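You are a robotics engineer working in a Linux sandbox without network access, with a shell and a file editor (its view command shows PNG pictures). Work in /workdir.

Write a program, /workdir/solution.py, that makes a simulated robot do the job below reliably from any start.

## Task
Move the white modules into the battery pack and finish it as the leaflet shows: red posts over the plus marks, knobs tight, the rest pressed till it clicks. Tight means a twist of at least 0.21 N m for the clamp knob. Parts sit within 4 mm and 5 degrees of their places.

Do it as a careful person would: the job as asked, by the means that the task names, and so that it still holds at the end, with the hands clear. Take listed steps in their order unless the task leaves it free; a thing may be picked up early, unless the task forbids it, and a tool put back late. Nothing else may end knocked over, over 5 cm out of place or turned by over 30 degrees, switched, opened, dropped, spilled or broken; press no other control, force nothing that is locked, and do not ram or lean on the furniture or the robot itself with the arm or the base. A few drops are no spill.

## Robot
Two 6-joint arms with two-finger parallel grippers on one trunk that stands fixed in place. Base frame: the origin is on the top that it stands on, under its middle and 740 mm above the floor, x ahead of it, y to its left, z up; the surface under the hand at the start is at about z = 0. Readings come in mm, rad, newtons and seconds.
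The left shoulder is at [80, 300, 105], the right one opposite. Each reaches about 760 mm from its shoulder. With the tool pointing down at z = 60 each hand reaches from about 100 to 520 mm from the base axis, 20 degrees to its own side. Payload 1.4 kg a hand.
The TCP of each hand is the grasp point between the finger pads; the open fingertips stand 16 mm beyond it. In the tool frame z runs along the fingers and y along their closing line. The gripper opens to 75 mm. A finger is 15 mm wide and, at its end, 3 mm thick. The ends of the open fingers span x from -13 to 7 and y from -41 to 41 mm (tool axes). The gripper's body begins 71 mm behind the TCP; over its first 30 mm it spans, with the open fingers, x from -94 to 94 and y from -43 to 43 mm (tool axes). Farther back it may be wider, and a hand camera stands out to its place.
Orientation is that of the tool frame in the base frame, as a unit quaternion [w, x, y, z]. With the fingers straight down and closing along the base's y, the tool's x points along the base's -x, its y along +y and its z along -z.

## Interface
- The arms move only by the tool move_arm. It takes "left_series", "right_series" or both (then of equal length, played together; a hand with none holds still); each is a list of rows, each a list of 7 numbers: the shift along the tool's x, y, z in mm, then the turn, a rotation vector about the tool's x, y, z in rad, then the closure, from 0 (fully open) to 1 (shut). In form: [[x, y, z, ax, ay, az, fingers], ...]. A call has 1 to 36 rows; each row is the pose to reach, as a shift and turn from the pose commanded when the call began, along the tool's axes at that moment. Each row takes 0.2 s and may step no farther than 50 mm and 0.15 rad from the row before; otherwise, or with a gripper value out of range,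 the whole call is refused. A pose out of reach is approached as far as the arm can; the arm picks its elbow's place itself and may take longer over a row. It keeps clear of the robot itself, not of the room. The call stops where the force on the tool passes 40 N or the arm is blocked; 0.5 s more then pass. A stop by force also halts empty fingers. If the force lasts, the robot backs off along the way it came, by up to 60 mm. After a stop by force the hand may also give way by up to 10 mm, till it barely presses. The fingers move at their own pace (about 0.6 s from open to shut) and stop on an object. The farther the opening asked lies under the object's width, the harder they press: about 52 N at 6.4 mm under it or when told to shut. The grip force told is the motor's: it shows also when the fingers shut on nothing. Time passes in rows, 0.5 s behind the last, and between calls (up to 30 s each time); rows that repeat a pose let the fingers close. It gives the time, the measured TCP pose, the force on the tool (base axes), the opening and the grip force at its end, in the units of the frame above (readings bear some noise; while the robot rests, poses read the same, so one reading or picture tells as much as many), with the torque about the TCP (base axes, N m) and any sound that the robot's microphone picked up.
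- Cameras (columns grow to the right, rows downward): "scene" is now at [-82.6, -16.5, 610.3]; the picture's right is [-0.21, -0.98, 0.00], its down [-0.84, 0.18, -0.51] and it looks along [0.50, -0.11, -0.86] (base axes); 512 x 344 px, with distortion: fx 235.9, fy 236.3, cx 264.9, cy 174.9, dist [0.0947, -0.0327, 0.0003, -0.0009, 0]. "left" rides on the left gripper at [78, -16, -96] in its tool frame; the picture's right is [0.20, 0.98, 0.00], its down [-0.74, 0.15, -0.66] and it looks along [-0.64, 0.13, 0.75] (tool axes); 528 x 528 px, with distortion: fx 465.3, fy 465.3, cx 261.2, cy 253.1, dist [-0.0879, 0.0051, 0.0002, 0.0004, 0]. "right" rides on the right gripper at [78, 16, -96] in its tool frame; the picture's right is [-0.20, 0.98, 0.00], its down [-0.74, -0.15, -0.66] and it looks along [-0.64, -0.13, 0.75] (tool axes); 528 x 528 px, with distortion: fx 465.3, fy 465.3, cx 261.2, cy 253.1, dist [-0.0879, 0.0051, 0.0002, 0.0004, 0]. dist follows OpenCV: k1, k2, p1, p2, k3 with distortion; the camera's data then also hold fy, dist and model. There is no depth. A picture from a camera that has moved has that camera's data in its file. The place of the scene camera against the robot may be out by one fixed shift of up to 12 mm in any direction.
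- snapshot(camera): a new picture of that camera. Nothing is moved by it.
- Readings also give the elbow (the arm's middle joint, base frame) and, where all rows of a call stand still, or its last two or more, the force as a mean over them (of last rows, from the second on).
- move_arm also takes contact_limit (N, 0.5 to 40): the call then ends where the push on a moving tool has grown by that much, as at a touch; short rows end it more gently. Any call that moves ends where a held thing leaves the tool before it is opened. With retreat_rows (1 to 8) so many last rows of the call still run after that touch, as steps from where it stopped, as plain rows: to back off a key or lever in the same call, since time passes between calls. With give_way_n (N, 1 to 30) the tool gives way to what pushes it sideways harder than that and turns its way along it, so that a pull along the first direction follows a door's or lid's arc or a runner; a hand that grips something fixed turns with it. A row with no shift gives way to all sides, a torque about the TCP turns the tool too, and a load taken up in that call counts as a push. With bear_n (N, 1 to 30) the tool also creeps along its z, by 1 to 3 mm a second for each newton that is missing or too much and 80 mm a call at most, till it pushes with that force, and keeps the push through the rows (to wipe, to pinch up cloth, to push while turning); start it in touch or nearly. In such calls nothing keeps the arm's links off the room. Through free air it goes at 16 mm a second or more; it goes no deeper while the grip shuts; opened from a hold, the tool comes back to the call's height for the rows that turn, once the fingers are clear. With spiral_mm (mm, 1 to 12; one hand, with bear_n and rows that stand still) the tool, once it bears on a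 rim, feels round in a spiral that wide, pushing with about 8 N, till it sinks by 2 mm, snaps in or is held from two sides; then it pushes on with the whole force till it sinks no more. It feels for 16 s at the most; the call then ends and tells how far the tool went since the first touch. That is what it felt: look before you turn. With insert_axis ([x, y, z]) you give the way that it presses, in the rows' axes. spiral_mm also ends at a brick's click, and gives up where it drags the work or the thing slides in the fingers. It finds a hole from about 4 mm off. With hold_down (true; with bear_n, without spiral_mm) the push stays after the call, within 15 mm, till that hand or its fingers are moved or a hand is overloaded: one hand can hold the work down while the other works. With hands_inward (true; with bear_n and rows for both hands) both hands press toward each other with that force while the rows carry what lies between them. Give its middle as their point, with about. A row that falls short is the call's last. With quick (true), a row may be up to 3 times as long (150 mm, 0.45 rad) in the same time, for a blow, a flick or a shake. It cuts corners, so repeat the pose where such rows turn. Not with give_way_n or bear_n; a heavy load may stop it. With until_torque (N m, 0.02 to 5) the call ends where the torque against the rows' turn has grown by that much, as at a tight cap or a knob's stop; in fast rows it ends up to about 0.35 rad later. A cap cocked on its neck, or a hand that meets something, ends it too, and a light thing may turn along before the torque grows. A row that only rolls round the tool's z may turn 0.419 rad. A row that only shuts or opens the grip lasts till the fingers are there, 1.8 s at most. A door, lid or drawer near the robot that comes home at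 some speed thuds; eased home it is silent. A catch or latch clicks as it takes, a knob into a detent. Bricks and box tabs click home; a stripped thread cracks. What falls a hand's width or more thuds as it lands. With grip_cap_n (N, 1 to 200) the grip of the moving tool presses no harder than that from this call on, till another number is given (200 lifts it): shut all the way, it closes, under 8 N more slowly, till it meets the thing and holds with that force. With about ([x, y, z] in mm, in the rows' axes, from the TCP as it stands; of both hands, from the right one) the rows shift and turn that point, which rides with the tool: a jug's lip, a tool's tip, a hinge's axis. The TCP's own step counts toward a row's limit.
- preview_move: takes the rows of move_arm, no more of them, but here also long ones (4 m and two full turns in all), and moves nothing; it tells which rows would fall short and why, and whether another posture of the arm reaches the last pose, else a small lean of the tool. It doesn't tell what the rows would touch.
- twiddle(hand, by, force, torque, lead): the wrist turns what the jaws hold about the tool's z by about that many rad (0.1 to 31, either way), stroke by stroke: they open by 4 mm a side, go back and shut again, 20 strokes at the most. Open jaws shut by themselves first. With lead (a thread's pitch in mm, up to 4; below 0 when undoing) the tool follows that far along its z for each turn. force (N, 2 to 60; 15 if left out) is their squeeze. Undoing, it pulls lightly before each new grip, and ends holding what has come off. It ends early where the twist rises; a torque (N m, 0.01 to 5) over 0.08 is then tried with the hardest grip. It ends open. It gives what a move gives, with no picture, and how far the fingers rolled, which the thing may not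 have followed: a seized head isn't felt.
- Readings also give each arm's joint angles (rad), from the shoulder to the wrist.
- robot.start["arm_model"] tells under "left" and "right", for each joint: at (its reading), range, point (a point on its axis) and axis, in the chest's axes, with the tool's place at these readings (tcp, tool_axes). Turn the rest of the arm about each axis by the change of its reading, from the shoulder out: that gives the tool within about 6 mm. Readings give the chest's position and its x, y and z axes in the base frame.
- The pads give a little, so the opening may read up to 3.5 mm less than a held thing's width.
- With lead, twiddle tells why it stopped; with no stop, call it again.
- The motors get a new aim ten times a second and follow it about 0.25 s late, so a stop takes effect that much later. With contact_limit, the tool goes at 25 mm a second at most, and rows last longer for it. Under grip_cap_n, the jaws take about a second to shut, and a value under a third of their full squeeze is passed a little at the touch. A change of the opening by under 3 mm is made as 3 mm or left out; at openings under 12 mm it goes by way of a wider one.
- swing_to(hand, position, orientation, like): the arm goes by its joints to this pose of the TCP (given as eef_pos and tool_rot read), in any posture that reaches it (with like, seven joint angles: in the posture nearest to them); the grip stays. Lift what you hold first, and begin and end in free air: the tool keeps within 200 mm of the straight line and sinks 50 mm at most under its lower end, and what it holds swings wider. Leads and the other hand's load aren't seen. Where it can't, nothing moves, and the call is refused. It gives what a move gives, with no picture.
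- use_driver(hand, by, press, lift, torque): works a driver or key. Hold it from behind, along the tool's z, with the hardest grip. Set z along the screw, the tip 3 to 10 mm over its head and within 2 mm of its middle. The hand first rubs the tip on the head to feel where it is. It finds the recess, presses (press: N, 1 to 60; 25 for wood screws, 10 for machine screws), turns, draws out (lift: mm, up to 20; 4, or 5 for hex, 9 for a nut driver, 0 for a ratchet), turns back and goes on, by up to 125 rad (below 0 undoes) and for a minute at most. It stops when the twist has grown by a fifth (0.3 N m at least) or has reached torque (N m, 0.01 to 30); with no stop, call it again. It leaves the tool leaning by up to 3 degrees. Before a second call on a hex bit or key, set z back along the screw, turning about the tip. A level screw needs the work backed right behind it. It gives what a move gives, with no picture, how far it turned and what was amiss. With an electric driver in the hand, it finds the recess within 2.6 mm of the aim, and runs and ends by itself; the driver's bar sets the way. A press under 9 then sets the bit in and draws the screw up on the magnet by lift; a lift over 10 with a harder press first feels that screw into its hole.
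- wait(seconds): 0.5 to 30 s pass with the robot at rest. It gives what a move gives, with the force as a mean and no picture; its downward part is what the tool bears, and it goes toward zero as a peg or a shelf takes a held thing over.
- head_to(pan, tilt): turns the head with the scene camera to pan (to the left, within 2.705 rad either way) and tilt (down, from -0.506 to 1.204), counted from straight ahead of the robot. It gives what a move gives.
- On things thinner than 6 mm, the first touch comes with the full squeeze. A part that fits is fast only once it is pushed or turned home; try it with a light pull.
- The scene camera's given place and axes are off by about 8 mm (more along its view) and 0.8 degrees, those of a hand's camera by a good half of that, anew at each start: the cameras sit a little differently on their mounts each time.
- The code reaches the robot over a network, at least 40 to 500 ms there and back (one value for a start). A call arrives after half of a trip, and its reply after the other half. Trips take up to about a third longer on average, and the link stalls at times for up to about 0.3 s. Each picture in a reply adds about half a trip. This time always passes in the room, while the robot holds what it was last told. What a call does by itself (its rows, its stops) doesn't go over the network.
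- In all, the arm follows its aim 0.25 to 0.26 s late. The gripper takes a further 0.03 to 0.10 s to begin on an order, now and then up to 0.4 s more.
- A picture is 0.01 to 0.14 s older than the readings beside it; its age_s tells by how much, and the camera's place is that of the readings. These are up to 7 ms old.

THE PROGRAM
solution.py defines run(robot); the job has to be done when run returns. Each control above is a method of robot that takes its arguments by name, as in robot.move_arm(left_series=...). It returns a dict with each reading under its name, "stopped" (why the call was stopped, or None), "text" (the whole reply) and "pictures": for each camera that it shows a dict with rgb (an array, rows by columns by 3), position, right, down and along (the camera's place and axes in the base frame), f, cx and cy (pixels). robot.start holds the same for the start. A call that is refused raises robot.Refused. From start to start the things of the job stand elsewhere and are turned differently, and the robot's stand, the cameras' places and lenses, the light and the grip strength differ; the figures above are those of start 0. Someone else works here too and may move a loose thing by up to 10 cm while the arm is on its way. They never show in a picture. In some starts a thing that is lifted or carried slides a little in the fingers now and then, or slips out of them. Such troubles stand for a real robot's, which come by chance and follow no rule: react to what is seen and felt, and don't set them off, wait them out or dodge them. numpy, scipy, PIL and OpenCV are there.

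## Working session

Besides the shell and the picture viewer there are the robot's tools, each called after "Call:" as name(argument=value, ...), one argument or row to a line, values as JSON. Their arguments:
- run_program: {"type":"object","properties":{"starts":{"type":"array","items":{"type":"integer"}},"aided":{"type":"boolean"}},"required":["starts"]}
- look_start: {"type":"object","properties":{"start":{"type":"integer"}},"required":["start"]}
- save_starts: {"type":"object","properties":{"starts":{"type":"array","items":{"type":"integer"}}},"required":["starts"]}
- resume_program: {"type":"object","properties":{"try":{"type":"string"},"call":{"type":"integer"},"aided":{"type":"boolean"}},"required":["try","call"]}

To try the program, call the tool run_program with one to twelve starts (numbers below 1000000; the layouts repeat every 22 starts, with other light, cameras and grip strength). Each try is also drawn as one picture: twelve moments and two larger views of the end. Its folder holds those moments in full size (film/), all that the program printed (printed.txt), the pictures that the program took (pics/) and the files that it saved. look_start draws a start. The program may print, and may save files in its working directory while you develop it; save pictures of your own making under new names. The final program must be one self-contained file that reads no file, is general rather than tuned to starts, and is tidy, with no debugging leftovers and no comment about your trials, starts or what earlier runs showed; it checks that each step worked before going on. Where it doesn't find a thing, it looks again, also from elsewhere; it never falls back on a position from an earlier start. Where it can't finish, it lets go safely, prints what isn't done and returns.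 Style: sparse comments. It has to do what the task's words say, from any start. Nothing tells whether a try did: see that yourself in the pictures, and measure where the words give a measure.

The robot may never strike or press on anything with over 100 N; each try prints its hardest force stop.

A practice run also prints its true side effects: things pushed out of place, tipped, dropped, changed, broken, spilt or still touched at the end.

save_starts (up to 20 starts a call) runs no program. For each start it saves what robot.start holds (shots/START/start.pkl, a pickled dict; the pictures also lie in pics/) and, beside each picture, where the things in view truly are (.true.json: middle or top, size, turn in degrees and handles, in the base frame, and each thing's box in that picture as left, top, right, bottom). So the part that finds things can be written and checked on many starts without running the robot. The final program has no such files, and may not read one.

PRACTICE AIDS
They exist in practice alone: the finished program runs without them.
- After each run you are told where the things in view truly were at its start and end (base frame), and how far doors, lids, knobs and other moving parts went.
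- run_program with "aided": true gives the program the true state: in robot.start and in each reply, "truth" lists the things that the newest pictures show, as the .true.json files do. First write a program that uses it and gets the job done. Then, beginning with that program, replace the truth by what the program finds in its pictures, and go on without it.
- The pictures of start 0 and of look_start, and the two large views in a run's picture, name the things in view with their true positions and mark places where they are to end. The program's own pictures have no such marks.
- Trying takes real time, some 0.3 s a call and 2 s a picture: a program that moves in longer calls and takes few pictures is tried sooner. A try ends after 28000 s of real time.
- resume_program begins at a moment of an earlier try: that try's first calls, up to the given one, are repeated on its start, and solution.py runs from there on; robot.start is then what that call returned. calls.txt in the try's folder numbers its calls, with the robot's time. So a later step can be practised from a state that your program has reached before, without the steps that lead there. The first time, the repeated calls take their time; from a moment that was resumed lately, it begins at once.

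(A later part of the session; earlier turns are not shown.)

```bash
cd /workdir; cat src/k_work.py src/x_log.py src/x_run.py
```

```text
# The job: the leaflet's steps, in their order.

NOTCH, KNOB_GAP, KNOB_TOOL = 7.2 * DEG, 48.0, 112.0
THREAD_TOP, PITCH, TIGHT = 82.3, 1.0, 0.4
CLICKING = (LINK, RED_CAP, BLACK_CAP, MONITOR, PLUG)


class Seat:
    """A part's place in the chassis; mouth is the height over it at which the part meets the rim of what takes it."""

    def __init__(self, kind, x, y, z, mouth, yaw=0.0):
        self.kind, self.local, self.mouth = kind, flat(x, y, yaw, z), mouth
        self.thing, self.meant, self.fast, self.turns = None, None, False, 0.0


def leaflet_steps():
    return [[Seat(MODULE, (k - 1.5) * BAY, 0, FLOOR, 18, k * math.pi) for k in range(4)],
            [Seat(SPACER, k * BAY, 0, FLOOR, 57) for k in range(-2, 3)],
            [Seat(FRAME, 0, 0, 68, 16)],
            [Seat(KNOB, s * STUD, 0, THREAD_TOP, 2) for s in BOTH],
            [Seat(LINK, k * BAY, POST if k else -POST, 70.5, 11.5) for k in range(-1, 2)],
            [Seat(RED_CAP, 1.5 * BAY, -POST, 70.3, 11.7)],
            [Seat(BLACK_CAP, -1.5 * BAY, -POST, 70.3, 11.7)],
            [Seat(MONITOR, -75, -94, 12, 9.2)],
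            [Seat(PLUG, 75, -94, 12, 9.2)]]


class Job(Handler):
    def __init__(self, robot):
        super().__init__(robot)
        self.steps = leaflet_steps()

    def seat_pose(self, seat):
        T = self.chassis.T @ seat.local
        if seat.kind in (LINK, RED_CAP, BLACK_CAP):
            posts = np.array([apply(inv(T) @ module.T, (0, s * POST, 59.5)) for module in self.world.all(MODULE) for s in BOTH])
            posts = posts[np.linalg.norm(posts, axis=1) < 45]
            slope = (posts[-1, 1] - posts[0, 1]) / (posts[-1, 0] - posts[0, 0]) if len(posts) > 1 else 0.0
            T = T @ flat(*posts.mean(0)[:2], slope)
        return T

    def route(self, thing, seats):
        kind = thing.kind
        goals = [Stop(functools.partial(self.seat_pose, seat), turn, seat.mouth, self.chassis, seat)
                 for seat in seats for turn in turns_of(kind)]
        sockets = [Stop(lambda s=stand: s.T @ pose((44 if kind is PLUG else -44, 0, 6.7)), turn, 9.3, stand)
                   for stand in self.world.all(STAND) for turn in (0, math.pi) if kind in (MONITOR, PLUG)]
        return self.planner.route(thing, goals, sockets)

    def clicked(self, arm, most):
        """Presses harder step by step; gives whether a click was heard."""
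        with contextlib.suppress(Trouble):
            for force in range(8, most + 1, 4):
                if arm.heard("snap", "click"):
                    break
                arm.follow([arm.joints_for(shifted(arm.tool, (0, 0, -2)))], push=force)
                dbg('press', force, arm.tool[:3, 3], arm.sounds) #dbg
        return arm.heard("snap", "click")

    def pushed_in(self, thing, stop):
        """Presses a part that has found its way in; the plug sticks so early that only pressing tells."""
        seat, arm, inside = stop.seat, self.arms[thing.hand], min(stop.mouth - 3, 8)
        if self.height_over(thing, stop) > (stop.mouth - 0.5 if seat.kind is PLUG else inside):
            return False
        if seat.kind in CLICKING:
            seat.fast = self.clicked(arm, 28)
        else:
            self.clicked(arm, 8)
            inside = 3.5 if seat.kind is FRAME else inside
            seat.fast = self.height_over(thing, stop) < inside
            dbg('depth %.1f' % self.height_over(thing, stop)) #dbg
        if not seat.fast:
            arm.follow([arm.posture.q], push=3)
        return seat.fast or seat.kind in CLICKING and self.height_over(thing, stop) < inside

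    def fit_in(self, thing, stop):
        seat, hand = stop.seat, thing.hand
        self.enter(thing, stop, functools.partial(self.start_thread if seat.kind is KNOB else self.pushed_in, thing, stop))
        seat.thing, seat.meant = thing, inv(self.chassis.T) @ stop.pose()
        self.let_go(thing, stop)
        self.check(seat, hand)

    def sits(self, seat):
        """Whether a part is in its place or, if it has yet to click, at least stuck in it."""
        off, slack = difference(inv(self.chassis.T) @ seat.thing.T, seat.meant), seat.kind in CLICKING and not seat.fast
        if np.linalg.norm(off[:3]) > 1.8 or np.linalg.norm(off[3:5]) > 2 * DEG: dbg('sits', mmdeg(off)) #dbg
        return np.linalg.norm(off[:3]) < 3.5 + 5 * slack and np.linalg.norm(off[3:5]) < (4 + 18 * slack) * DEG

    def check(self, seat, hand):
        """Looks whether a part sits in its place; a small one that shows in no picture is judged by how it went in."""
        thing, seen = seat.thing, False
        for aside in (0, 0.6, -0.6):
            if aside:
                dbg('NOT SEEN SEATED') #dbg
                self.world.loosen(thing.at, spread(1.5, 2))
                hand = self.bring_camera(thing.T[:3, 3], 240, aside)
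            if hand and self.sees(hand, thing, self.eyes.take(hand)):
                seen = True
                if self.sits(seat):
                    return
        if seen or not seat.fast or seat.kind in LARGE:
            if not seen:
                self.eyes.lose(thing)
            self.unseat(seat)

    @staticmethod
    def unseat(seat):
        seat.thing.loose = True
        seat.thing, seat.fast, seat.turns = None, False, 0.0
        raise Trouble(f"the {seat.kind.name} does not sit in its place")

    def press_home(self, seat):
        """Presses a part from above with the shut fingers till it clicks."""
        thing, heard, proud = seat.thing, False, []
        obstacles = self.planner.obstacles(without=thing)
        for x in (0, -22, 22) if seat.kind is LINK else (0, 0):
            top = (x, 0, thing.shape.high[2])
            tools = [pose(apply(thing.T, top), down(yaw, lean)) @ pose((0, 0, -16))
                     for lean in (0, 0.2, -0.2, 0.45, -0.45) for yaw in np.arange(12) * math.pi / 6]
            options = [(min(self.planner.margin(hand, shifted(T, (0, 0, 20))), 0.3) + T[2, 2] ** 2 - 0.1 * (hand in self.parked), hand, T)
                       for hand in HANDS for T in tools if self.planner.margin(hand, T) > 0.08 and self.planner.room(hand, T, 0, obstacles) > 3]
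            if heard or not options:
                continue
            _, hand, T = max(options, key=lambda option: option[0])
            arm = self.take_up(hand)
            arm.closure, arm.push_at = 1.0, np.array([0, 0, 16])
            self.travel(hand, shifted(T, (0, 0, 25)))
            self.sees(hand, thing, self.eyes.take(hand))
            T = shifted(T, apply(thing.T, top) - apply(T, arm.push_at))
            arm.settle(shifted(T, (0, 0, 8)), arm.push_at[None], 1.2)
            arm.sounds.clear()
            arm.move(T, 6, push=3)
            heard = self.clicked(arm, 32)
            arm.follow([arm.posture.q], push=3)
            proud.append(apply(arm.tool, arm.push_at)[2] - apply(self.chassis.T @ seat.meant, top)[2])
            dbg('proud', proud) #dbg
            arm.relax()
            arm.move(shifted(arm.tool, (0, 0, 25)), 10, touching=True)
        if not heard and max(proud, default=9) > 2:
            self.unseat(seat)
        seat.fast = True
        self.world.define(thing, self.chassis.T @ seat.meant, SEATED, self.world.place(self.chassis))
        self.check(seat, next(hand for hand in HANDS if hand not in self.parked))

    def free_turns(self, hand, tool_at, way):
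        """The angles to which the tool can go round a knob, as far as the arm's limits and the room allow."""
        obstacles = [(shape, at) for shape, at in self.planner.obstacles(hand) if shape in (LEAFLET.shape, TRUNK, *BERTHS)]
        turns = way * NOTCH * np.arange(41)
        for count, turn in enumerate(turns[1:], 1):
            if self.planner.margin(hand, tool_at(turn)) < 0.06 or self.planner.room(hand, tool_at(turn), KNOB_GAP, obstacles) < 8:
                break
        return turns[:count]

    def knob_hold(self, seat):
        """The hand for a knob, and its tool's pose by roll and rise: upright, or leaning as little as the reach demands."""
        def hold(hand, lean, roll, rise=0.0):
            pads = apply(self.chassis.T, (*seat.local[:2, 3], KNOB_TOOL - 8 + rise))
            bearing = math.atan2(*(pads - arm_foot(hand))[1::-1])
            return pose(pads, rz(bearing) @ ry(-lean) @ down(roll)) @ pose((0, 0, -8))

        for lean in np.arange(0, 0.26, 0.01):
            ease = {hand: min(self.planner.margin(hand, hold(hand, lean, 0.0)), 0.25) for hand in HANDS}
            if max(ease.values()) > 0.068:
                hand = max(HANDS, key=lambda hand: (ease[hand] > 0.068, ease[hand] - 0.006 * (hand in self.parked)))
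                dbg('knob hold', hand, lean, ease) #dbg
                return hand, functools.partial(hold, hand, lean)
        raise Missing("the knob is out of reach")

    def start_thread(self, thing, stop):
        """Turns a knob onto its stud and tries it with a light pull."""
        def tool_at(turn):
            return stop.pose() @ flat(0, 0, turn) @ inv(thing.T)

        arm, T = self.take_up(thing.hand), tool_at(0.0)
        arm.follow([arm.joints_for(tool_at(turn)) for turn in self.free_turns(arm.hand, tool_at, -1)], push=3, until_torque=0.35)
        turn, low = wrap(heading(arm.tool) - heading(T) + 2.5) - 2.5, arm.tool
        arm.follow([arm.joints_for(shifted(low, (0, 0, 5)))], push=-3)
        caught = arm.tool[2, 3] - low[2, 3] < 3.5 and arm.holds(thing.width)
        dbg('thread', turn / DEG, 'rise', arm.tool[2, 3] - low[2, 3]) #dbg
        if caught:
            stop.turn, stop.seat.turns = stop.turn + turn, -turn / (2 * math.pi)
        else:
            arm.follow([arm.joints_for(shifted(low, (0, 0, 12)))], touching=True)
        return caught

    def wind(self, seat, until=99.0):
        """Screws a knob down, stroke by stroke, till it is tight or has made that many turns."""
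        knob, world, width = seat.thing, self.world, KNOB.grasps[0].width
        hand, hold = self.knob_hold(seat)
        arm = self.take_up(hand)
        start, end = (self.free_turns(hand, hold, way)[-1] for way in (1, -1))
        stroke = start - end
        if stroke < 4 * NOTCH:
            raise Missing("there is no room to turn the knob")

        def rows(turns):
            return [arm.joints_for(hold(start - turn)) for turn in turns]

        def turned():
            return wrap(heading(hold(start)) - heading(arm.tool) - 2.5) + 2.5

        arm.closure = 1 - KNOB_GAP / FULL_GAP
        self.travel(hand, hold(start - NOTCH, 25))
        self.eyes.look(hand)
        arm.move(hold(start), 10)
        for _ in range(40):
            arm.settle(hold(start), FINGERTIPS, 1.8, 3)
            arm.grip(0)
            if not arm.holds(width):
                raise Trouble("the knob was missed")
            end, twist = min(stroke, 2 * math.pi * (until - seat.turns)), 0.0
            if arm.follow(rows(np.arange(NOTCH, end + NOTCH / 2, NOTCH)), touching=True, until_torque=TIGHT - 0.02):
                for q in rows(np.arange(turned() + 0.06, stroke, 0.06)[:8]):
                    if twist < TIGHT and arm.holds(width):
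                        arm.follow([q], touching=True)
                        twist = (STIFFNESS[5] * (q - arm.posture.q)[5] + arm.torque[2]) / 2
                        dbg('twist %.2f %.2f' % (twist, arm.torque[2])) #dbg
            seat.turns += turned() / (2 * math.pi)
            seat.fast = twist >= TIGHT and arm.holds(width)
            dbg('stroke %.0f turns %.2f' % (turned() / DEG, seat.turns), mmdeg(difference(arm.tool, hold(start - turned()))), '%.2f' % arm.torque[2], arm.posture.gap) #dbg
            arm.grip(KNOB_GAP)
            if seat.fast or seat.turns > until - 0.05:
                break
            arm.follow(rows(np.append(np.arange(turned() - NOTCH, 0, -NOTCH), 0)))
        else:
            raise Trouble("the knob does not get tight")
        T = self.chassis.T @ flat(*seat.local[:2, 3], 0, max(THREAD_TOP - PITCH * seat.turns, 75.5))
        world.define(knob, pose(T[:3, 3], rz(heading(arm.tool) + math.pi / 2 - 18 * DEG)), spread((0.4, 0.4, 1), (0.3, 0.3, 10)), world.place(self.chassis))
        world.loosen(world.all(FRAME)[0].at, spread((0.5, 0.5, 0.5), (0.3, 0.3, 0)))
        arm.move(shifted(arm.tool, (0, 0, 30)), 10)
        fitted = self.eyes.look(hand)
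        dbg('wound', knob in fitted, mmdeg(difference(inv(self.chassis.T) @ knob.T, np.eye(4)))) #dbg

    def clamp(self, seats):
        """Runs one knob down close to the frame before the other is tightened, so that the frame stays level."""
        near = THREAD_TOP - 76.8
        seats = sorted((seat for seat in seats if not seat.fast), key=lambda seat: self.nearer_hand(seat.thing.T[:3, 3]) in self.parked)
        if len(seats) == 2 and max(seat.turns for seat in seats) * PITCH < near - 0.1:
            self.wind(seats[0], near / PITCH)
        else:
            self.wind(min(seats, key=lambda seat: seat.turns))

    def advance(self, seats):
        """Does the next thing that a step needs."""
        free, thing = [seat for seat in seats if not seat.thing], self.held
        unfinished = [seat for seat in seats if seat.thing and not seat.fast]
        if thing:
            route = self.route(thing, free)
            if route is None:
                self.set_down(thing)
                raise Missing(f"no way was found for the {thing}")
            (self.fit_in if route[3].seat else self.put)(thing, route[3])
        elif unfinished and seats[0].kind is not KNOB:
            self.press_home(unfinished[0])
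        elif not free:
            self.clamp(seats)
        else:
            self.fetch(free)

    def fetch(self, seats):
        kind = seats[0].kind
        self.search([kind] + [FULL_RACK] * (kind is SPACER), patient=not any(thing.loose for thing in self.world.all(kind)))
        loose = [thing for thing in self.world.all(kind) if thing.loose]
        routes = [(route, thing) for thing in loose for route in [self.route(thing, seats)] if route]
        if routes:
            (_, hand, grasp, _), thing = min(routes, key=lambda option: option[0][0])
            dbg('costs', [round(r[0], 1) for r, t in routes]) #dbg
            return self.pick(thing, hand, grasp)
        for thing in loose:
            drag = self.planner.drag(thing)
            if drag:
                return self.draw_nearer(thing, *drag)
        for thing in loose:
            self.world.shake([thing], 5)
            if thing not in self.look_at(thing.T[:3, 3], 260):
                self.eyes.lose(thing)
        raise Missing(f"no {kind.name} was found within reach")

    def set_down(self, thing):
        route = self.planner.search(thing, self.planner.table_stops(thing), [])
        if route:
            self.put(thing, route[3])

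    def persist(self, action, done, patience):
        """Repeats an action till all is done, recovering from mishaps while the patience lasts."""
        for _ in range(6 * patience):
            if done() or patience <= 0:
                break
            checkpoint(self) #dbg
            self.attempt = None
            try:
                action()
            except (Trouble, self.robot.Refused) as trouble:
                print("Mishap:", trouble)
                dbg('TROUBLE', trouble) #dbg
                if CFG.get('halt'): raise #dbg
                patience -= {Missing: 3, Slip: 0.5}.get(type(trouble), 1)
                if self.attempt and not isinstance(trouble, Slip):
                    self.planner.failures.append(self.attempt)
                if self.held:
                    self.held.setbacks += 1
                self.recover()
        return done()

    def work(self):
        going = self.persist(self.survey, lambda: self.surveyed, 6)
        for seats in self.steps:
            going = going and self.persist(lambda: self.advance(seats), lambda: all(seat.fast for seat in seats), 10 + 2 * len(seats))

    def finish(self):
        for action in (self.recover, lambda: self.held and self.set_down(self.held), *(functools.partial(self.park, hand) for hand in HANDS)):
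            with contextlib.suppress(Trouble, self.robot.Refused):
                action()
        left = [seat.kind.name for seats in self.steps for seat in seats if not seat.fast]
        print("Not done: " + ", ".join(left) if left else "The pack is finished.")
import os, sys, time, pickle, traceback, json
np.set_printoptions(precision=1,suppress=True,linewidth=170)
CFG=json.load(open('/workdir/cfg.json')) if os.path.exists('/workdir/cfg.json') else {}
class Log:
    def __init__(s,robot):
        s.robot=robot; s.calls=[]; s.start=robot.start; s.Refused=robot.Refused; s.base=0
    def __getattr__(s,name):
        if name.startswith('__'): raise AttributeError(name)
        def f(**kw):
            t0=time.time()
            r=getattr(s.robot,name)(**kw)
            SPENT[name]=SPENT.get(name,0)+time.time()-t0
            s.calls.append((name,kw,{k:v for k,v in r.items() if k!='pictures'},None))
            if r.get('stopped'): dbg('STOPPED',r['stopped'].split(';')[0])
            odd=[k for k in r if k not in KNOWN and 'stopped in' not in k and 'stops so' not in k and 'joints allow' not in k and 'mean force' not in k]
            if odd: dbg('KEYS',{k:r[k] for k in odd})
            return r
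        return f
    def save(s): pickle.dump(({},s.calls),open('log.pkl','wb'));pickle.dump(LAGS,open('lags.pkl','wb'))
    @property
    def n(s): return s.base+len(s.calls)
KNOWN=['truth','taken','stopped','text','t','chest position','chest axes','head pan, tilt','pictures']+[h+'_'+k for h in HANDS for k in ('eef_pos','tool_rot','contact_force','torque','finger_gap','grasp_force','joint angles','elbow')]
LOG=[None];SPENT={};LAGS=[]
def mmdeg(d): return '[%.1f %.1f %.1f | %.1f %.1f %.1f]'%(*d[:3],*(d[3:]/DEG))
def dbg(*a):
    if LOG[0] is None: return print(*a)
    with open('dbg.txt','a') as f: print(LOG[0].n,*a,file=f)
def shared():
    d={}
    for k in KINDS:
        d['k'+k.name]=k;d['s'+k.name]=k.shape
        for i,g in enumerate(k.grasps): d['g%d%s'%(i,k.name)]=g
    for n in ('Job','World','Arm','Eyes','Planner','Ground','Thing','Posture','Lag','Seat','Grasp','Edges'): d['c'+n]=globals()[n]
    return d
def dump(job,path):
    ids={id(v):k for k,v in shared().items()};ids[id(job.robot)]='robot'
    class P(pickle.Pickler):
        def persistent_id(s,o): return ids.get(id(o))
    P(open(path,'wb')).dump(job)
def load(path,robot):
    d=shared();d['robot']=robot
    class U(pickle.Unpickler):
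        def persistent_load(s,k): return d.get(k)
    job=U(open(path,'rb')).load()
    job.planner.__dict__.setdefault('failures',[]);job.__dict__.setdefault('attempt',None);job.eyes.__dict__.setdefault('last_seen',{});job.eyes.__dict__.setdefault('lost',set());job.eyes.__dict__.setdefault('votes',0)
    job.__dict__.setdefault('started',True);job.__dict__.setdefault('surveyed',True)
    for t in job.world.things: t.__dict__.setdefault('fallen',False);t.__dict__.setdefault('setbacks',0);t.__dict__.setdefault('unseen',0);t.__dict__.setdefault('support',1);t.__dict__.setdefault('votes',0);t.__dict__.setdefault('dropped',t.fallen)
    for s in sum(job.steps,[]): s.__dict__.setdefault('meant',inv(job.chassis.T)@s.thing.T if s.thing else None)
    return job
class Enough(BaseException): pass
def checkpoint(job):
    if LOG[0] is None: return
    dump(job,'ck_%d.pkl'%LOG[0].n); dbg('---')
    if sum(s.thing is not None for st in job.steps for s in st)>=CFG.get('parts',99): raise Enough()

if CFG.get('drops'):
    _go=Cell.go;DROPPED={}
    def go(self,hand,q):
        arm=self.arms[hand];t=arm.posture.held
        rng=np.random.default_rng(int(abs(q.sum())*1e6))
        p=CFG['drops'].get(t.kind.name,0) if t else 0
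        if t and not t.dropped and DROPPED.get(t.kind,0)<CFG.get('most',2) and rng.random()<p:
            DROPPED[t.kind]=DROPPED.get(t.kind,0)+1
            call=arm.call
            def spoilt(name,**kw):
                if name!='move_arm': return call(name,**kw)
                rows=kw[hand+'_series'];k=min(len(rows)-1,int(rng.integers(4,8) if rng.random()<0.4 else rng.integers(4,max(len(rows),5))))
                rows=[r[:6]+[1.0 if i<k else max(0,1-(t.width+5)/75)] for i,r in enumerate(rows[:k+3])]
                del arm.call
                call(name,**{hand+'_series':rows})
                arm.closure=rows[-1][6];arm.command,arm.adrift=arm.reading,True
                dbg('DROP',t,'row',k,'at',self.world.where(t)[:3,3])
                raise Slip('forced drop')
            arm.call=spoilt
        try: _go(self,hand,q)
        finally: arm.__dict__.pop('call',None)
    Cell.go=go
    def work(self):
        self.persist(self.survey, lambda: self.surveyed, 6)
        for seats in self.steps:
            if not self.persist(lambda: self.advance(seats), lambda: all(seat.fast for seat in seats), 10 + 2 * len(seats)):
                dbg('STEP FAILED',seats[0].kind.name)
                if self.held: self.arms[self.held.hand].grip(70);self.recover()
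    Job.work=work
    def clamp(self,seats):
        for s in seats: s.fast=True
    Job.clamp=clamp
def run(robot):
    robot=LOG[0]=Log(robot);t0=time.time()
    try:
        if robot.start['t']>0:
            job=load('/workdir/runs/%s/ck_%d.pkl'%tuple(CFG['from']),robot);robot.base=CFG['from'][1]
            fresh=Job(robot)
            for k,v in vars(fresh).items(): job.__dict__.setdefault(k,v)
            for h in HANDS:
                for k,v in vars(fresh.arms[h]).items(): job.arms[h].__dict__.setdefault(k,v)
            for a,b in zip(sum(job.steps,[]),sum(fresh.steps,[])): a.__dict__.update({k:v for k,v in vars(b).items() if k not in ('thing','fast','turns','meant')});a.__dict__.setdefault('turns',0);a.__dict__.setdefault('fast',a.thing is not None)
            job.eyes.__dict__.setdefault('last_seen',{})
            for t in job.world.things: t.__dict__.setdefault('setbacks',0)
        else: job=Job(robot)
        if CFG.get('exp'): exec(open('/workdir/'+CFG['exp']).read(),dict(globals(),job=job,robot=robot))
        else: job.work();job.finish()
    except Enough: pass
    except Exception: dbg(''.join(l for l in traceback.format_exc().splitlines(True) if l.startswith('  File') or not l.startswith(' '))); print(traceback.format_exc().splitlines()[-1])
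    print(robot.n,'calls %.0fs'%(time.time()-t0),{k:int(v) for k,v in SPENT.items()})
    dump(job,'ck_end.pkl')
    robot.save()
```

```bash
cd /workdir; echo '{}' > cfg.json; cp -r src src_v37; for r in 26 30; do echo "=== $r"; grep -E "TROUBLE|DROP|STEP FAILED|DISPR|File|STOPPED" runs/037_start$r/dbg.txt | cut -c1-150 | head -90; done
```

```text
=== 26
132 STOPPED stopped in row 5 (left hand): the held thing left the tool
133 TROUBLE stopped in row 5 (left hand): the held thing left the tool
187 DROP cooling spacer row 7 at [ 387.1 -234.5  123.3]
187 TROUBLE forced drop
202 TROUBLE the cooling spacer is not where it was
224 DROP cooling spacer row 7 at [ 469.5 -317.6  123.9]
224 TROUBLE forced drop
374 TROUBLE no cooling spacer was found within reach
441 TROUBLE no cooling spacer was found within reach
508 TROUBLE no cooling spacer was found within reach
578 TROUBLE no cooling spacer was found within reach
649 TROUBLE no cooling spacer was found within reach
721 TROUBLE no cooling spacer was found within reach
721 STEP FAILED cooling spacer
731 STOPPED stopped in row 1 (right hand): the held thing left the tool
731 TROUBLE the clamp frame was missed
746 DROP clamp frame row 17 at [252.2 -50.9 115.8]
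746 TROUBLE forced drop
836 TROUBLE no clamp frame was found within reach
925 TROUBLE no clamp frame was found within reach
1013 TROUBLE no clamp frame was found within reach
1098 TROUBLE no clamp frame was found within reach
1098 STEP FAILED clamp frame
1108 DROP clamp knob row 19 at [ 255.1 -212.6  110.5]
1108 TROUBLE forced drop
1128 DROP clamp knob row 25 at [ 255.  -212.7  110.8]
1128 TROUBLE forced drop
1141 TROUBLE no clamp knob was found within reach
1153 TROUBLE no clamp knob was found within reach
1165 TROUBLE no clamp knob was found within reach
1177 TROUBLE no clamp knob was found within reach
1189 TROUBLE no clamp knob was found within reach
1189 STEP FAILED clamp knob
1201 DROP busbar link row 23 at [207.3 -51.7  99.3]
1201 TROUBLE forced drop
1310 TROUBLE the busbar link does not go in
1333 DROP busbar link row 8 at [ 263.4 -378.2  112.4]
1333 TROUBLE forced drop
1492 TROUBLE no busbar link was found within reach
1582 TROUBLE no busbar link was found within reach
1672 TROUBLE no busbar link was found within reach
1762 TROUBLE no busbar link was found within reach
1852 TROUBLE no busbar link was found within reach
1852 STEP FAILED busbar link
1866 DROP red cap row 5 at [ 183.9 -280.6   97. ]
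1866 TROUBLE forced drop
1926 DROP black cap row 6 at [359.9 -94.8 123.9]
1926 TROUBLE forced drop
1959 DROP cell monitor row 4 at [345.5 457.9 128.2]
1959 TROUBLE forced drop
=== 30
50 DISPROVED busbar link [ 257.1 -296.6    0.1]
98 DROP module row 7 at [299.6 104.  132.3]
98 TROUBLE forced drop
136 DROP module row 19 at [310.5   7.2 272.3]
136 TROUBLE forced drop
163 STOPPED stopped in row 6 (left hand): the held thing left the tool
163 TROUBLE stopped in row 6 (left hand): the held thing left the tool
270 DISPROVED busbar link [ 232.7 -528.2    0.1]
409 TROUBLE no module was found within reach
522 TROUBLE no module was found within reach
626 TROUBLE no module was found within reach
735 TROUBLE no module was found within reach
844 TROUBLE no module was found within reach
953 TROUBLE no module was found within reach
954 STEP FAILED module
964 DROP cooling spacer row 14 at [ 298.4 -173.5  103.1]
964 TROUBLE forced drop
994 TROUBLE the right arm is held up
996 DROP cooling spacer row 25 at [108.8 110.6  25.3]
996 TROUBLE forced drop
1190 TROUBLE no cooling spacer was found within reach
1271 TROUBLE no cooling spacer was found within reach
1353 TROUBLE no cooling spacer was found within reach
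1432 TROUBLE no cooling spacer was found within reach
1512 TROUBLE no cooling spacer was found within reach
1600 TROUBLE no cooling spacer was found within reach
1600 STEP FAILED cooling spacer
1610 DROP clamp frame row 4 at [433.8 -29.7 122.5]
1610 TROUBLE forced drop
1704 TROUBLE the clamp frame does not go in
1762 TROUBLE the clamp frame has shifted in the fingers
1764 TROUBLE no way was found for the clamp frame
1764 TROUBLE no way was found for the clamp frame
1764 TROUBLE no way was found for the clamp frame
1764 TROUBLE no way was found for the clamp frame
1764 STEP FAILED clamp frame
1792 TROUBLE row 1 steps farther than a row can; nothing moved
1794 DROP clamp knob row 4 at [ 282.7 -294.4  121.7]
1794 TROUBLE forced drop
1808 DROP clamp knob row 4 at [ 112.1 -429.9  100.5]
1808 TROUBLE forced drop
1840 TROUBLE row 1 steps farther than a row can; nothing moved
1977 TROUBLE the clamp knob does not sit in its place
2002 TROUBLE row 1 steps farther than a row can; nothing moved
2037 TROUBLE row 1 steps farther than a row can; nothing moved
2162 TROUBLE the clamp knob does not sit in its place
2227 TROUBLE the clamp knob does not sit in its place
2281 TROUBLE no clamp knob was found within reach
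2283 TROUBLE no clamp knob was found within reach
2283 STEP FAILED clamp knob
2294 DROP busbar link row 5 at [ 251.8 -510.7  100. ]
2294 TROUBLE forced drop
2386 TROUBLE the busbar link does not go in
2389 DROP busbar link row 18 at [118.3  90.9 142.1]
2389 TROUBLE forced drop
2462 TROUBLE the busbar link does not go in
2468 TROUBLE the left arm is held up
2542 TROUBLE the busbar link does not go in
2604 TROUBLE the busbar link does not go in
2675 TROUBLE the busbar link does not go in
2755 TROUBLE the busbar link does not go in
2793 TROUBLE the busbar link does not hang as it should
2869 TROUBLE the busbar link does not go in
2884 TROUBLE the left arm touches something
2945 TROUBLE the busbar link does not go in
3027 TROUBLE the busbar link does not go in
3112 TROUBLE the busbar link does not go in
3196 TROUBLE the busbar link does not go in
3268 TROUBLE the busbar link does not go in
3270 STEP FAILED busbar link
3282 DROP red cap row 7 at [ 315.2 -382.1  151.1]
3282 TROUBLE forced drop
3337 DROP cell monitor row 5 at [109.7 -10.2  62.8]
3337 TROUBLE forced drop
3376 TROUBLE the left arm touches something
3423 DROP service plug row 20 at [406.  231.5 127.7]
3423 TROUBLE forced drop
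```

```bash
cd /workdir; cat rp.py; cat t61.py; cat t60.py; cat pv.py; cat ed.py
```

```text
# rp.py RUN ck upto [calls to draw]: replays logged replies through the present code
import sys,os
exec(open('devw.py').read())
class Done(BaseException): pass
class Replay:
    class Refused(Exception): pass
    def __init__(s,d,n,upto):
        s.d=d;s.calls=pickle.load(open(d+'/log.pkl','rb'))[1];s.upto=upto
        s.start={'pictures':{h:loadpic(d+'/pics/000_%s.png'%h) for h in HANDS}} if os.path.exists(d+'/pics/000_left.png') else None
        C=[l.split() for l in open(d+'/calls.txt') if l.split()[0].isdigit()]
        s.base=int(C[-1][0])-len(s.calls);s.n=n
        P=sorted(glob.glob(d+'/pics/*.png'),key=lambda p:int(os.path.basename(p).split('_')[0]))
        S=[s.base+i+1 for i,c in enumerate(s.calls) if c[0]=='snapshot'];s.pics=dict(zip(S,P[-len(S):]))
    def __getattr__(s,name):
        if name.startswith('__'): raise AttributeError(name)
        def f(**kw):
            s.hook(s.n)
            if s.n>=s.upto: raise Done()
            c=s.calls[s.n-s.base];s.n+=1
            if c[0]!=name: print('DIVERGED at',s.n,c[0],name);raise Done()
            r=dict(c[2])
            if name=='snapshot': r['pictures']={c[1]['camera']:loadpic(s.pics[s.n])};s.last=(s.n,c[1]['camera'])
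            return r
        return f
def replay(run,ck,upto,draw=(),each=None,scale=1.2):
    d='runs/'+run;R=Replay(d,ck,upto);R.last=(0,None);job=load(d+'/ck_%d.pkl'%ck,R);ims=[]
    take=job.eyes.view_of
    def view_of(eye,p): R.view=take(eye,p);return R.view
    job.eyes.view_of=view_of
    def hook(n):
        if each: each(n,job,R)
        if R.last[0]==n and n in draw:
            im=overlay(job.world,R.last[1],R.view,scale);cv2.putText(im,str(n),(3,14),0,0.5,(0,255,255),1);ims.append(im)
    R.hook=hook
    globals()['dbg']=lambda *a:print(R.n,*a)
    try: job.work()
    except Done: pass
    if ims: tile(ims,min(len(ims),2 if scale>1 else 3))
    return job
if sys.argv[0]=='rp.py':
    def each(n,job,R):
        c=R.calls[n-R.base-1];hand=next((h for h in HANDS if h+'_series' in c[1]),None)
        if hand: T=job.world.tool(hand);print(n,hand,len(c[1][hand+'_series']),'tool',T[:3,3],'z',T[:3,2]*10,'F',c[2][hand+'_contact_force'],'gap',c[2][hand+'_finger_gap'],'q',job.world.arms[hand].q/DEG)
        else: print(n,c[0])
    job=replay(sys.argv[1],int(sys.argv[2]),int(sys.argv[3]),[int(a) for a in sys.argv[4:]],each)
import sys;B=sys.argv[1:];sys.argv=['x']
exec(open('rp.py').read())
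oc=Eyes.confirm
def confirm(self,eye,view,kind,T):
    r=oc(self,eye,view,kind,T);print(self.robot.n,eye,'confirm',kind.name,T[:3,3],bool(r));return r
Eyes.confirm=confirm
of=World.fit
def fit(self,eye,view,thing,*a,**k):
    r=of(self,eye,view,thing,*a,**k)
    if thing is not None and thing.kind is globals()[B[3]]: print('   fit',eye,thing.kind.name,r)
    return r
World.fit=fit
replay(B[0],int(B[1]),int(B[2]),[int(a) for a in B[4:]])
import sys;B=sys.argv[1:];sys.argv=['x']
exec(open('rp.py').read())
job=load('runs/%s/ck_%s.pkl'%tuple(B[:2]),None)
for t in job.world.things: print(t.kind.name,t.T[:3,3],'%.0f'%(heading(t.T)/DEG),'z',t.T[:3,2],t.hand,t.loose)
import sys,cv2,numpy as np,os,glob
# pv.py RUNDIR-suffix a b [cols scale]
d='runs/'+sys.argv[1];a,b=int(sys.argv[2]),int(sys.argv[3])
cols=int(sys.argv[4]) if len(sys.argv)>4 else 3;scale=float(sys.argv[5]) if len(sys.argv)>5 else 0.8
P=sorted(glob.glob(d+'/pics/*.png'),key=lambda p:int(os.path.basename(p).split('_')[0]))
C=[int(l.split()[0]) for l in open(d+'/calls.txt') if 'snapshot' in l]
n=min(len(P),len(C));name=dict(zip(P[-n:],C[-n:]));P=[p for p in P if a<=name.get(p,-1)<=b]
ims=[]
for f in P:
    im=cv2.imread(f)
    if im.shape[0]==im.shape[1]: im=im[::-1,::-1].copy()
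    im=(255*(im/255)**0.8).astype(np.uint8)
    im=cv2.resize(im,None,fx=scale,fy=scale,interpolation=cv2.INTER_CUBIC if scale>1 else cv2.INTER_AREA)
    cv2.putText(im,'%d %s'%(name[f],os.path.basename(f)[:-4]),(3,14),0,0.5,(0,255,255),1)
    ims.append(im)
H=max(i.shape[0] for i in ims);W=max(i.shape[1] for i in ims)
ims=[cv2.copyMakeBorder(i,0,H-i.shape[0],0,W-i.shape[1],cv2.BORDER_CONSTANT) for i in ims]
while len(ims)%cols: ims.append(np.zeros_like(ims[0]))
cv2.imwrite('v/m.png',np.vstack([np.hstack(ims[i:i+cols]) for i in range(0,len(ims),cols)]))
import glob
class F:
    def __init__(s,key): s.p=glob.glob('/workdir/src/%s*.py'%key)[0];s.s=open(s.p).read()
    def rep(s,a,b,n=1):
        assert s.s.count(a)>=1,('missing',a)
        assert n==0 or s.s.count(a)==n,('count',s.s.count(a),a)
        s.s=s.s.replace(a,b);return s.save()
    def between(s,a,b,new):
        i=s.s.index(a);j=s.s.index(b,i) if b else len(s.s);s.s=s.s[:i]+new+s.s[j:];return s.save()
    def save(s): open(s.p,'w').write(s.s);return s
```

```bash
cd /workdir; for d in runs/0[23]*; do if [ -f $d/dbg.txt ]; then awk -v d=$d '/ pick /{p=$0} / put /{p=p" || "$0} /TROUBLE.*(left the tool|slipped)/{print d, $1, "<=", p}' $d/dbg.txt; fi; done | cut -c1-210
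```

```text
runs/029_start22 299 <= 290 pick clamp frame right lean 16 gap 74 [ 479.5 -138.    13.6] 
runs/029_start22 705 <= 693 pick cell monitor right lean 0 gap 42 [122.   29.2   0. ]  || 703 put cell monitor [-75. -94.  12.] lean 1 [ 370.2 -220.    11.7]
runs/029_start3 619 <= 605 pick busbar link right lean 20 gap 40 [ 578.4 -386.9    0.2]  || 617 put busbar link None lean 20 [120.  70.   0.]
runs/029_start36 73 <= 62 pick module left lean 0 gap 70 [155.8 600.1   0.1]  || 71 put module [-99.   0.  10.] lean 0 [356.5 381.7   9.6]
runs/029_start36 292 <= 280 pick cooling spacer right lean 10 gap 33 [ 398.3 -174.2    6. ]  || 290 put cooling spacer None lean 10 [170.  70.   0.]
runs/032_start21 714 <= 702 pick service plug left lean 46 gap 75 [346.3 781.3  15.7] MAKESHIFT [ 0.  0. 20.] 24
runs/034_start52 132 <= 119 pick module left lean 20 gap 74 [545.5 325.8   0. ] MAKESHIFT [ 0.  0. 43.] 8
runs/034_start52 148 <= 136 pick module left lean 20 gap 70 [538.5 324.5  -0.1]  || 146 put module [-33.   0.  10.] lean 20 [302.6 -14.2   9.8]
runs/036_start93 579 <= 567 pick busbar link right lean 20 gap 40 [ 173.2 -300.2    0. ]  || 577 put busbar link None lean 20 [  90. -110.    0.]
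runs/036_start93 1046 <= 1034 pick busbar link left lean 20 gap 40 [ 98.9 -40.6   0. ]  || 1044 put busbar link [-66.   43.   70.5] lean 20 [297.5  79.7  70.2]
runs/037_start26 133 <= 122 pick module left lean 10 gap 70 [441.4 310.1  -0.1]  || 131 put module None lean 10 [280. 250.   0.]
runs/037_start30 163 <= 153 pick module left lean 20 gap 70 [194.4 294.1   0. ] 
runs/037_start38 525 <= 514 pick busbar link left lean 0 gap 40 [112.7  38.2   0. ]  || 523 put busbar link [-66.   43.   70.5] lean 0 [404.6 207.2  70.3]
```

```bash
cd /workdir; for r in 38 10; do echo "=== $r"; grep -E "TROUBLE|DROP|STEP FAILED|DISPR|File|STOPPED" runs/037_start$r/dbg.txt | cut -c1-150 | head -60; done; ls runs/037_start26 | grep -v ck_
```

```text
=== 38
101 DROP module row 6 at [484.7 426.7 120.1]
101 TROUBLE forced drop
167 DROP module row 5 at [ 142.2 -100.3  149.9]
167 TROUBLE forced drop
207 DROP cooling spacer row 7 at [397.4 -10.9 109. ]
207 TROUBLE forced drop
287 DROP cooling spacer row 5 at [ 434.6 -143.1  113.5]
287 TROUBLE forced drop
389 DROP clamp frame row 6 at [472.8 126.  128. ]
389 TROUBLE forced drop
432 DROP clamp knob row 14 at [154.  -78.7 118.5]
432 TROUBLE forced drop
455 STOPPED stopped in row 3 (left hand): the torque grew by the amount asked
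473 DROP clamp knob row 6 at [ 493.6 -366.5  105.3]
473 TROUBLE forced drop
510 DROP busbar link row 7 at [167.6  60.7  99.5]
510 TROUBLE forced drop
524 STOPPED stopped in row 6 (left hand): the held thing left the tool
525 TROUBLE stopped in row 6 (left hand): the held thing left the tool
564 DROP busbar link row 7 at [325.1 -51.  142.8]
564 TROUBLE forced drop
683 TROUBLE no busbar link was found within reach
754 TROUBLE no busbar link was found within reach
833 TROUBLE no busbar link was found within reach
909 TROUBLE no busbar link was found within reach
985 TROUBLE no busbar link was found within reach
985 STEP FAILED busbar link
997 DROP red cap row 12 at [ 389.  -154.3  158.1]
997 TROUBLE forced drop
1059 TROUBLE the fingers do not get round the black cap
1065 TROUBLE the black cap is the other way up
1124 DROP cell monitor row 5 at [177.2 626.  191.9]
1124 TROUBLE forced drop
=== 10
61 DROP module row 7 at [296.6 322.8 102. ]
61 TROUBLE forced drop
100 DROP module row 14 at [276.  -27.9 108.2]
100 TROUBLE forced drop
185 TROUBLE the left arm is held up
206 TROUBLE the left arm is held up
323 TROUBLE no module was found within reach
403 TROUBLE no module was found within reach
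482 TROUBLE no module was found within reach
563 TROUBLE no module was found within reach
644 TROUBLE no module was found within reach
644 STEP FAILED module
676 DROP cooling spacer row 4 at [ 450.5 -212.5  107.8]
676 TROUBLE forced drop
716 DROP cooling spacer row 14 at [345.2 -55.7 112.9]
716 TROUBLE forced drop
822 TROUBLE the cooling spacer does not go in
926 TROUBLE the cooling spacer does not go in
1050 TROUBLE the cooling spacer does not go in
1082 STOPPED stopped in row 18 (left hand): the force on the tool passed its limit at 40 N (the readings are from after the stop)
1083 TROUBLE stopped in row 18 (left hand): the force on the tool passed its limit at 40 N (the readings are from after the stop)
1112 STOPPED stopped in row 15 (left hand): the force on the tool passed its limit at 42 N (the readings are from after the stop)
1113 TROUBLE stopped in row 15 (left hand): the force on the tool passed its limit at 42 N (the readings are from after the stop)
1172 TROUBLE the cooling spacer has shifted in the fingers
1247 TROUBLE the cooling spacer does not go in
1351 TROUBLE the cooling spacer does not go in
1422 TROUBLE the cooling spacer does not go in
1524 TROUBLE the cooling spacer does not go in
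1556 STOPPED stopped in row 15 (left hand): the force on the tool passed its limit at 41 N (the readings are from after the stop)
1557 TROUBLE stopped in row 15 (left hand): the force on the tool passed its limit at 41 N (the readings are from after the stop)
1585 STOPPED stopped in row 15 (left hand): the force on the tool passed its limit at 42 N (the readings are from after the stop)
1586 TROUBLE stopped in row 15 (left hand): the force on the tool passed its limit at 42 N (the readings are from after the stop)
1688 TROUBLE the cooling spacer does not go in
1720 STOPPED stopped in row 17 (left hand): the force on the tool passed its limit at 40 N (the readings are from after the stop)
1721 TROUBLE stopped in row 17 (left hand): the force on the tool passed its limit at 40 N (the readings are from after the stop)
1792 TROUBLE the cooling spacer does not go in
1897 TROUBLE the cooling spacer does not go in
1973 TROUBLE the cooling spacer does not go in
2035 TROUBLE the cooling spacer has shifted in the fingers
2119 TROUBLE the cooling spacer does not go in
2121 STEP FAILED cooling spacer
2135 DROP clamp frame row 6 at [437.2  33.6 130.7]
2135 TROUBLE forced drop
2143 TROUBLE the clamp frame is not where it was
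2181 TROUBLE the clamp frame does not sit in its place
2226 DISPROVED busbar link [ 317.7 -329.8    0.2]
2237 DROP clamp knob row 12 at [ 216.  -417.6  114.3]
2237 TROUBLE forced drop
2302 DROP clamp knob row 12 at [214.4 145.3 115.2]
2302 TROUBLE forced drop
2406 DROP busbar link row 4 at [ 311.1 -327.8  144.6]
2406 TROUBLE forced drop
2495 TROUBLE the busbar link does not go in
2498 DROP busbar link row 4 at [141.9 -14.1  69.4]
2498 TROUBLE forced drop
2527 TROUBLE the fingers do not get round the busbar link
2538 TROUBLE the fingers do not get round the busbar link
2556 TROUBLE the right arm is held up
2625 TROUBLE the busbar link does not go in
2689 TROUBLE the busbar link does not go in
calls.txt
dbg.txt
film
film.png
lags.pkl
log.pkl
pics
printed.txt
solution.py
```

```bash
cd /workdir; export OMP_NUM_THREADS=1 OPENBLAS_NUM_THREADS=1; sed -n '/^136 DROP/,/^270/p' runs/037_start30/dbg.txt | cut -c1-170 | head -70; python pv.py 037_start30 164 200 4 0.6
```

```text
136 DROP module row 19 at [310.5   7.2 272.3]
136 TROUBLE forced drop
136 ---
139 search ['module'] [310.  10.   0.]
142 search ['module'] [360. -60.   0.]
145 search ['module'] [220.  30.   0.]
147 search ['module'] [360.  80.   0.]
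149 search ['module'] [230. 170.   0.]
152 search ['module'] [250. -70.   0.]
152 costs [2.6]
153 pick module left lean 20 gap 70 [194.4 294.1   0. ] 
162 at grasp [-1.1 -0.6 0.4 | -0.1 -0.2 0.0] gap 49.8 50
163 STOPPED stopped in row 6 (left hand): the held thing left the tool
163 TROUBLE stopped in row 6 (left hand): the held thing left the tool
166 ---
171 search ['module'] [190. 290.   0.]
177 search ['module'] [170. 380.   0.]
183 search ['module'] [150. 190.   0.]
187 search ['module'] [270. 320.   0.]
188 search ['module'] [ 90. 300.   0.]
191 search ['module'] [250. 220.   0.]
195 search ['module'] [110. 410.   0.]
199 search ['module'] [260. 400.   0.]
203 search ['module'] [ 70. 230.   0.]
207 search ['module'] [320. 260.   0.]
209 search ['module'] [220. 150.   0.]
210 search ['module'] [ 40. 350.   0.]
221 search ['module'] [150. 260.   0.]
225 search ['module'] [200. 460.   0.]
227 search ['module'] [340. 360.   0.]
230 search ['module'] [ 90. 140.   0.]
233 search ['module'] [310. 170.   0.]
237 search ['module'] [  0. 260.   0.]
243 search ['module'] [210. 340.   0.]
246 search ['module'] [ 50. 440.   0.]
249 search ['module'] [300. 460.   0.]
251 search ['module'] [170. 100.   0.]
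253 search ['module'] [380. 280.   0.]
255 search ['module'] [140. 490.   0.]
259 search ['module'] [120. 340.   0.]
265 search ['module'] [ 20. 170.   0.]
270 DISPROVED busbar link [ 232.7 -528.2    0.1]
```

View /workdir/v/m.png

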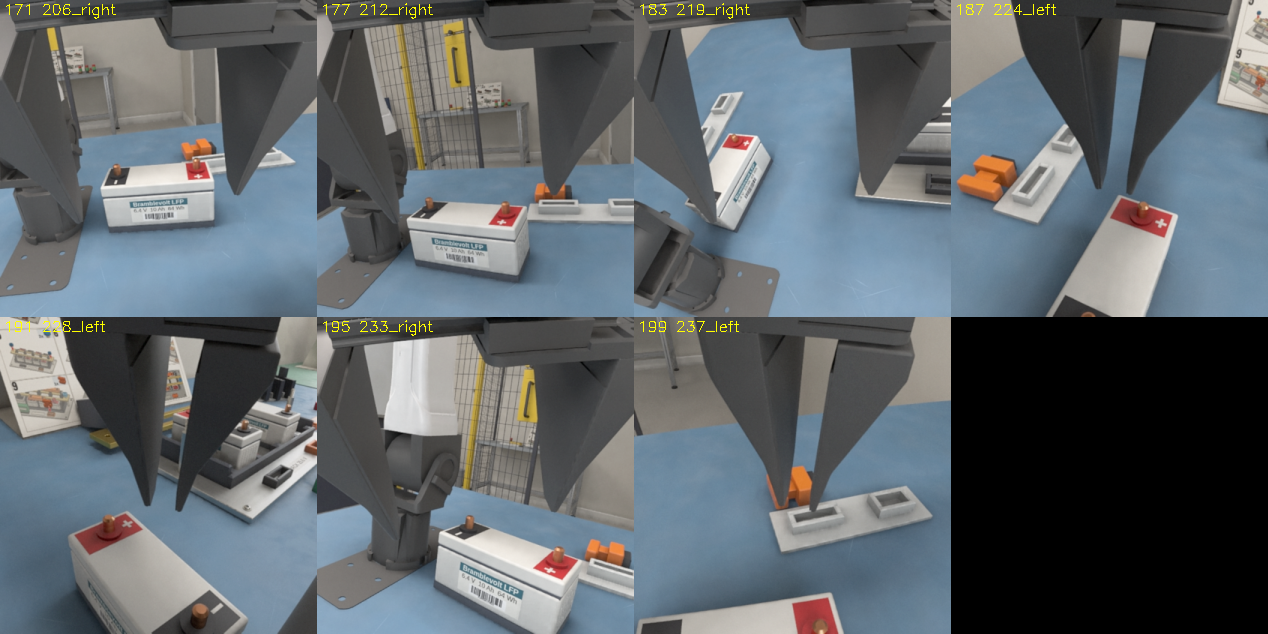

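```bash
cd /workdir; export OMP_NUM_THREADS=1 OPENBLAS_NUM_THREADS=1; python pv.py 037_start30 137 152 3 0.8; cp v/m.png v/m1.png; python t60.py 037_start30 end; grep -n "" runs/037_start30/dbg.txt | sed -n '/ 270 \|:270 /,$p' | head -30 | cut -c1-140
```

```text
chassis [303.71 -48.12  -0.21] -11 z [-0.  0.  1.] None False
cooling spacer [ 301.36 -114.35    8.74] -174 z [-0.  0.  1.] None False
cooling spacer [305.08  15.12   8.69] -42 z [-0. -0.  1.] None False
cooling spacer [308.16  83.99   8.56] 119 z [-0.    0.01  1.  ] None False
spacer rack [ 456.24 -392.49    0.04] 153 z [-0.  0.  1.] None False
module [307.54  50.54  10.69] -150 z [0. 0. 1.] None False
frame rest [448.8  -31.6   -0.23] -94 z [-0.01  0.    1.  ] None False
leaflet [506.   8.   0.] 0 z [0. 0. 1.] None False
plug stand [330.98 407.8    0.31] 157 z [-0. -0.  1.] None False
busbar link [ 181.44 -289.86    0.01] -3 z [-0.  0.  1.] None True
module [301.97 -81.08  10.89] -113 z [0.   0.01 1.  ] None False
module [ 299.75 -146.5    10.77] 95 z [-0.  0.  1.] None False
black cap [264.49  52.75  70.51] 49 z [0. 0. 1.] None False
cooling spacer [303.72 -47.37   8.74] -47 z [-0.  0.  1.] None False
clamp knob [ 283.24 -326.36   30.67] 21 z [ 0.02 -0.01 -1.  ] None True
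clamp knob [ 298.04 -207.91   81.91] -17 z [-0.    0.01  1.  ] None False
busbar link [ 344.2  -115.53   71.22] 110 z [0.01 0.   1.  ] None False
red cap [ 257.15 -145.28   71.14] -11 z [0.01 0.01 1.  ] None False
cell monitor [212.36  30.11  12.09] -66 z [-0.    0.01  1.  ] None False
service plug [ 207.97 -119.69   11.57] -96 z [-0.   -0.05  1.  ] None False
92:270 DISPROVED busbar link [ 232.7 -528.2    0.1]
93:270 search ['module'] [ 120. -440.    0.]
94:274 search ['module'] [ 230. -580.    0.]
95:276 search ['module'] [ 340. -420.    0.]
96:278 search ['module'] [  80. -500.    0.]
97:278 costs [2.6]
98:279 pick module left lean 20 gap 70 [193.8 293.    0.1] 
99:288 at grasp [-0.8 -0.7 -0.1 | 0.2 -0.2 0.0] gap 49.8 50
100:290 ---
101:290 put module [99.  0. 10.] lean 20 [ 301.9 -144.4   10. ]
102:301 over [1.3 0.5 20.0 | 0.1 -0.2 0.2] down [1.0 -0.4 0.3 | -0.1 -0.4 -0.1] []
103:302 press 8 [ 297.4 -143.8   61.1] []
104:302 depth 1.1
105:306 ---
106:311 search ['module'] [170. 310.   0.]
107:313 search ['module'] [ 230. -430.    0.]
108:315 search ['module'] [-90. -50.   0.]
109:320 search ['module'] [-110.  220.    0.]
110:326 search ['module'] [-110.  330.    0.]
111:329 search ['module'] [ 150. -670.    0.]
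112:334 search ['module'] [-120.  170.    0.]
113:338 search ['module'] [-110.  440.    0.]
114:341 search ['module'] [ 680. -700.    0.]
115:346 search ['module'] [-150.  250.    0.]
116:349 search ['module'] [ 650. -290.    0.]
117:352 search ['module'] [660. 300.   0.]
118:361 search ['module'] [420. 660.   0.]
119:364 search ['module'] [330. -50.   0.]
120:367 search ['module'] [-120. -420.    0.]
121:370 search ['module'] [730. 610.   0.]
```

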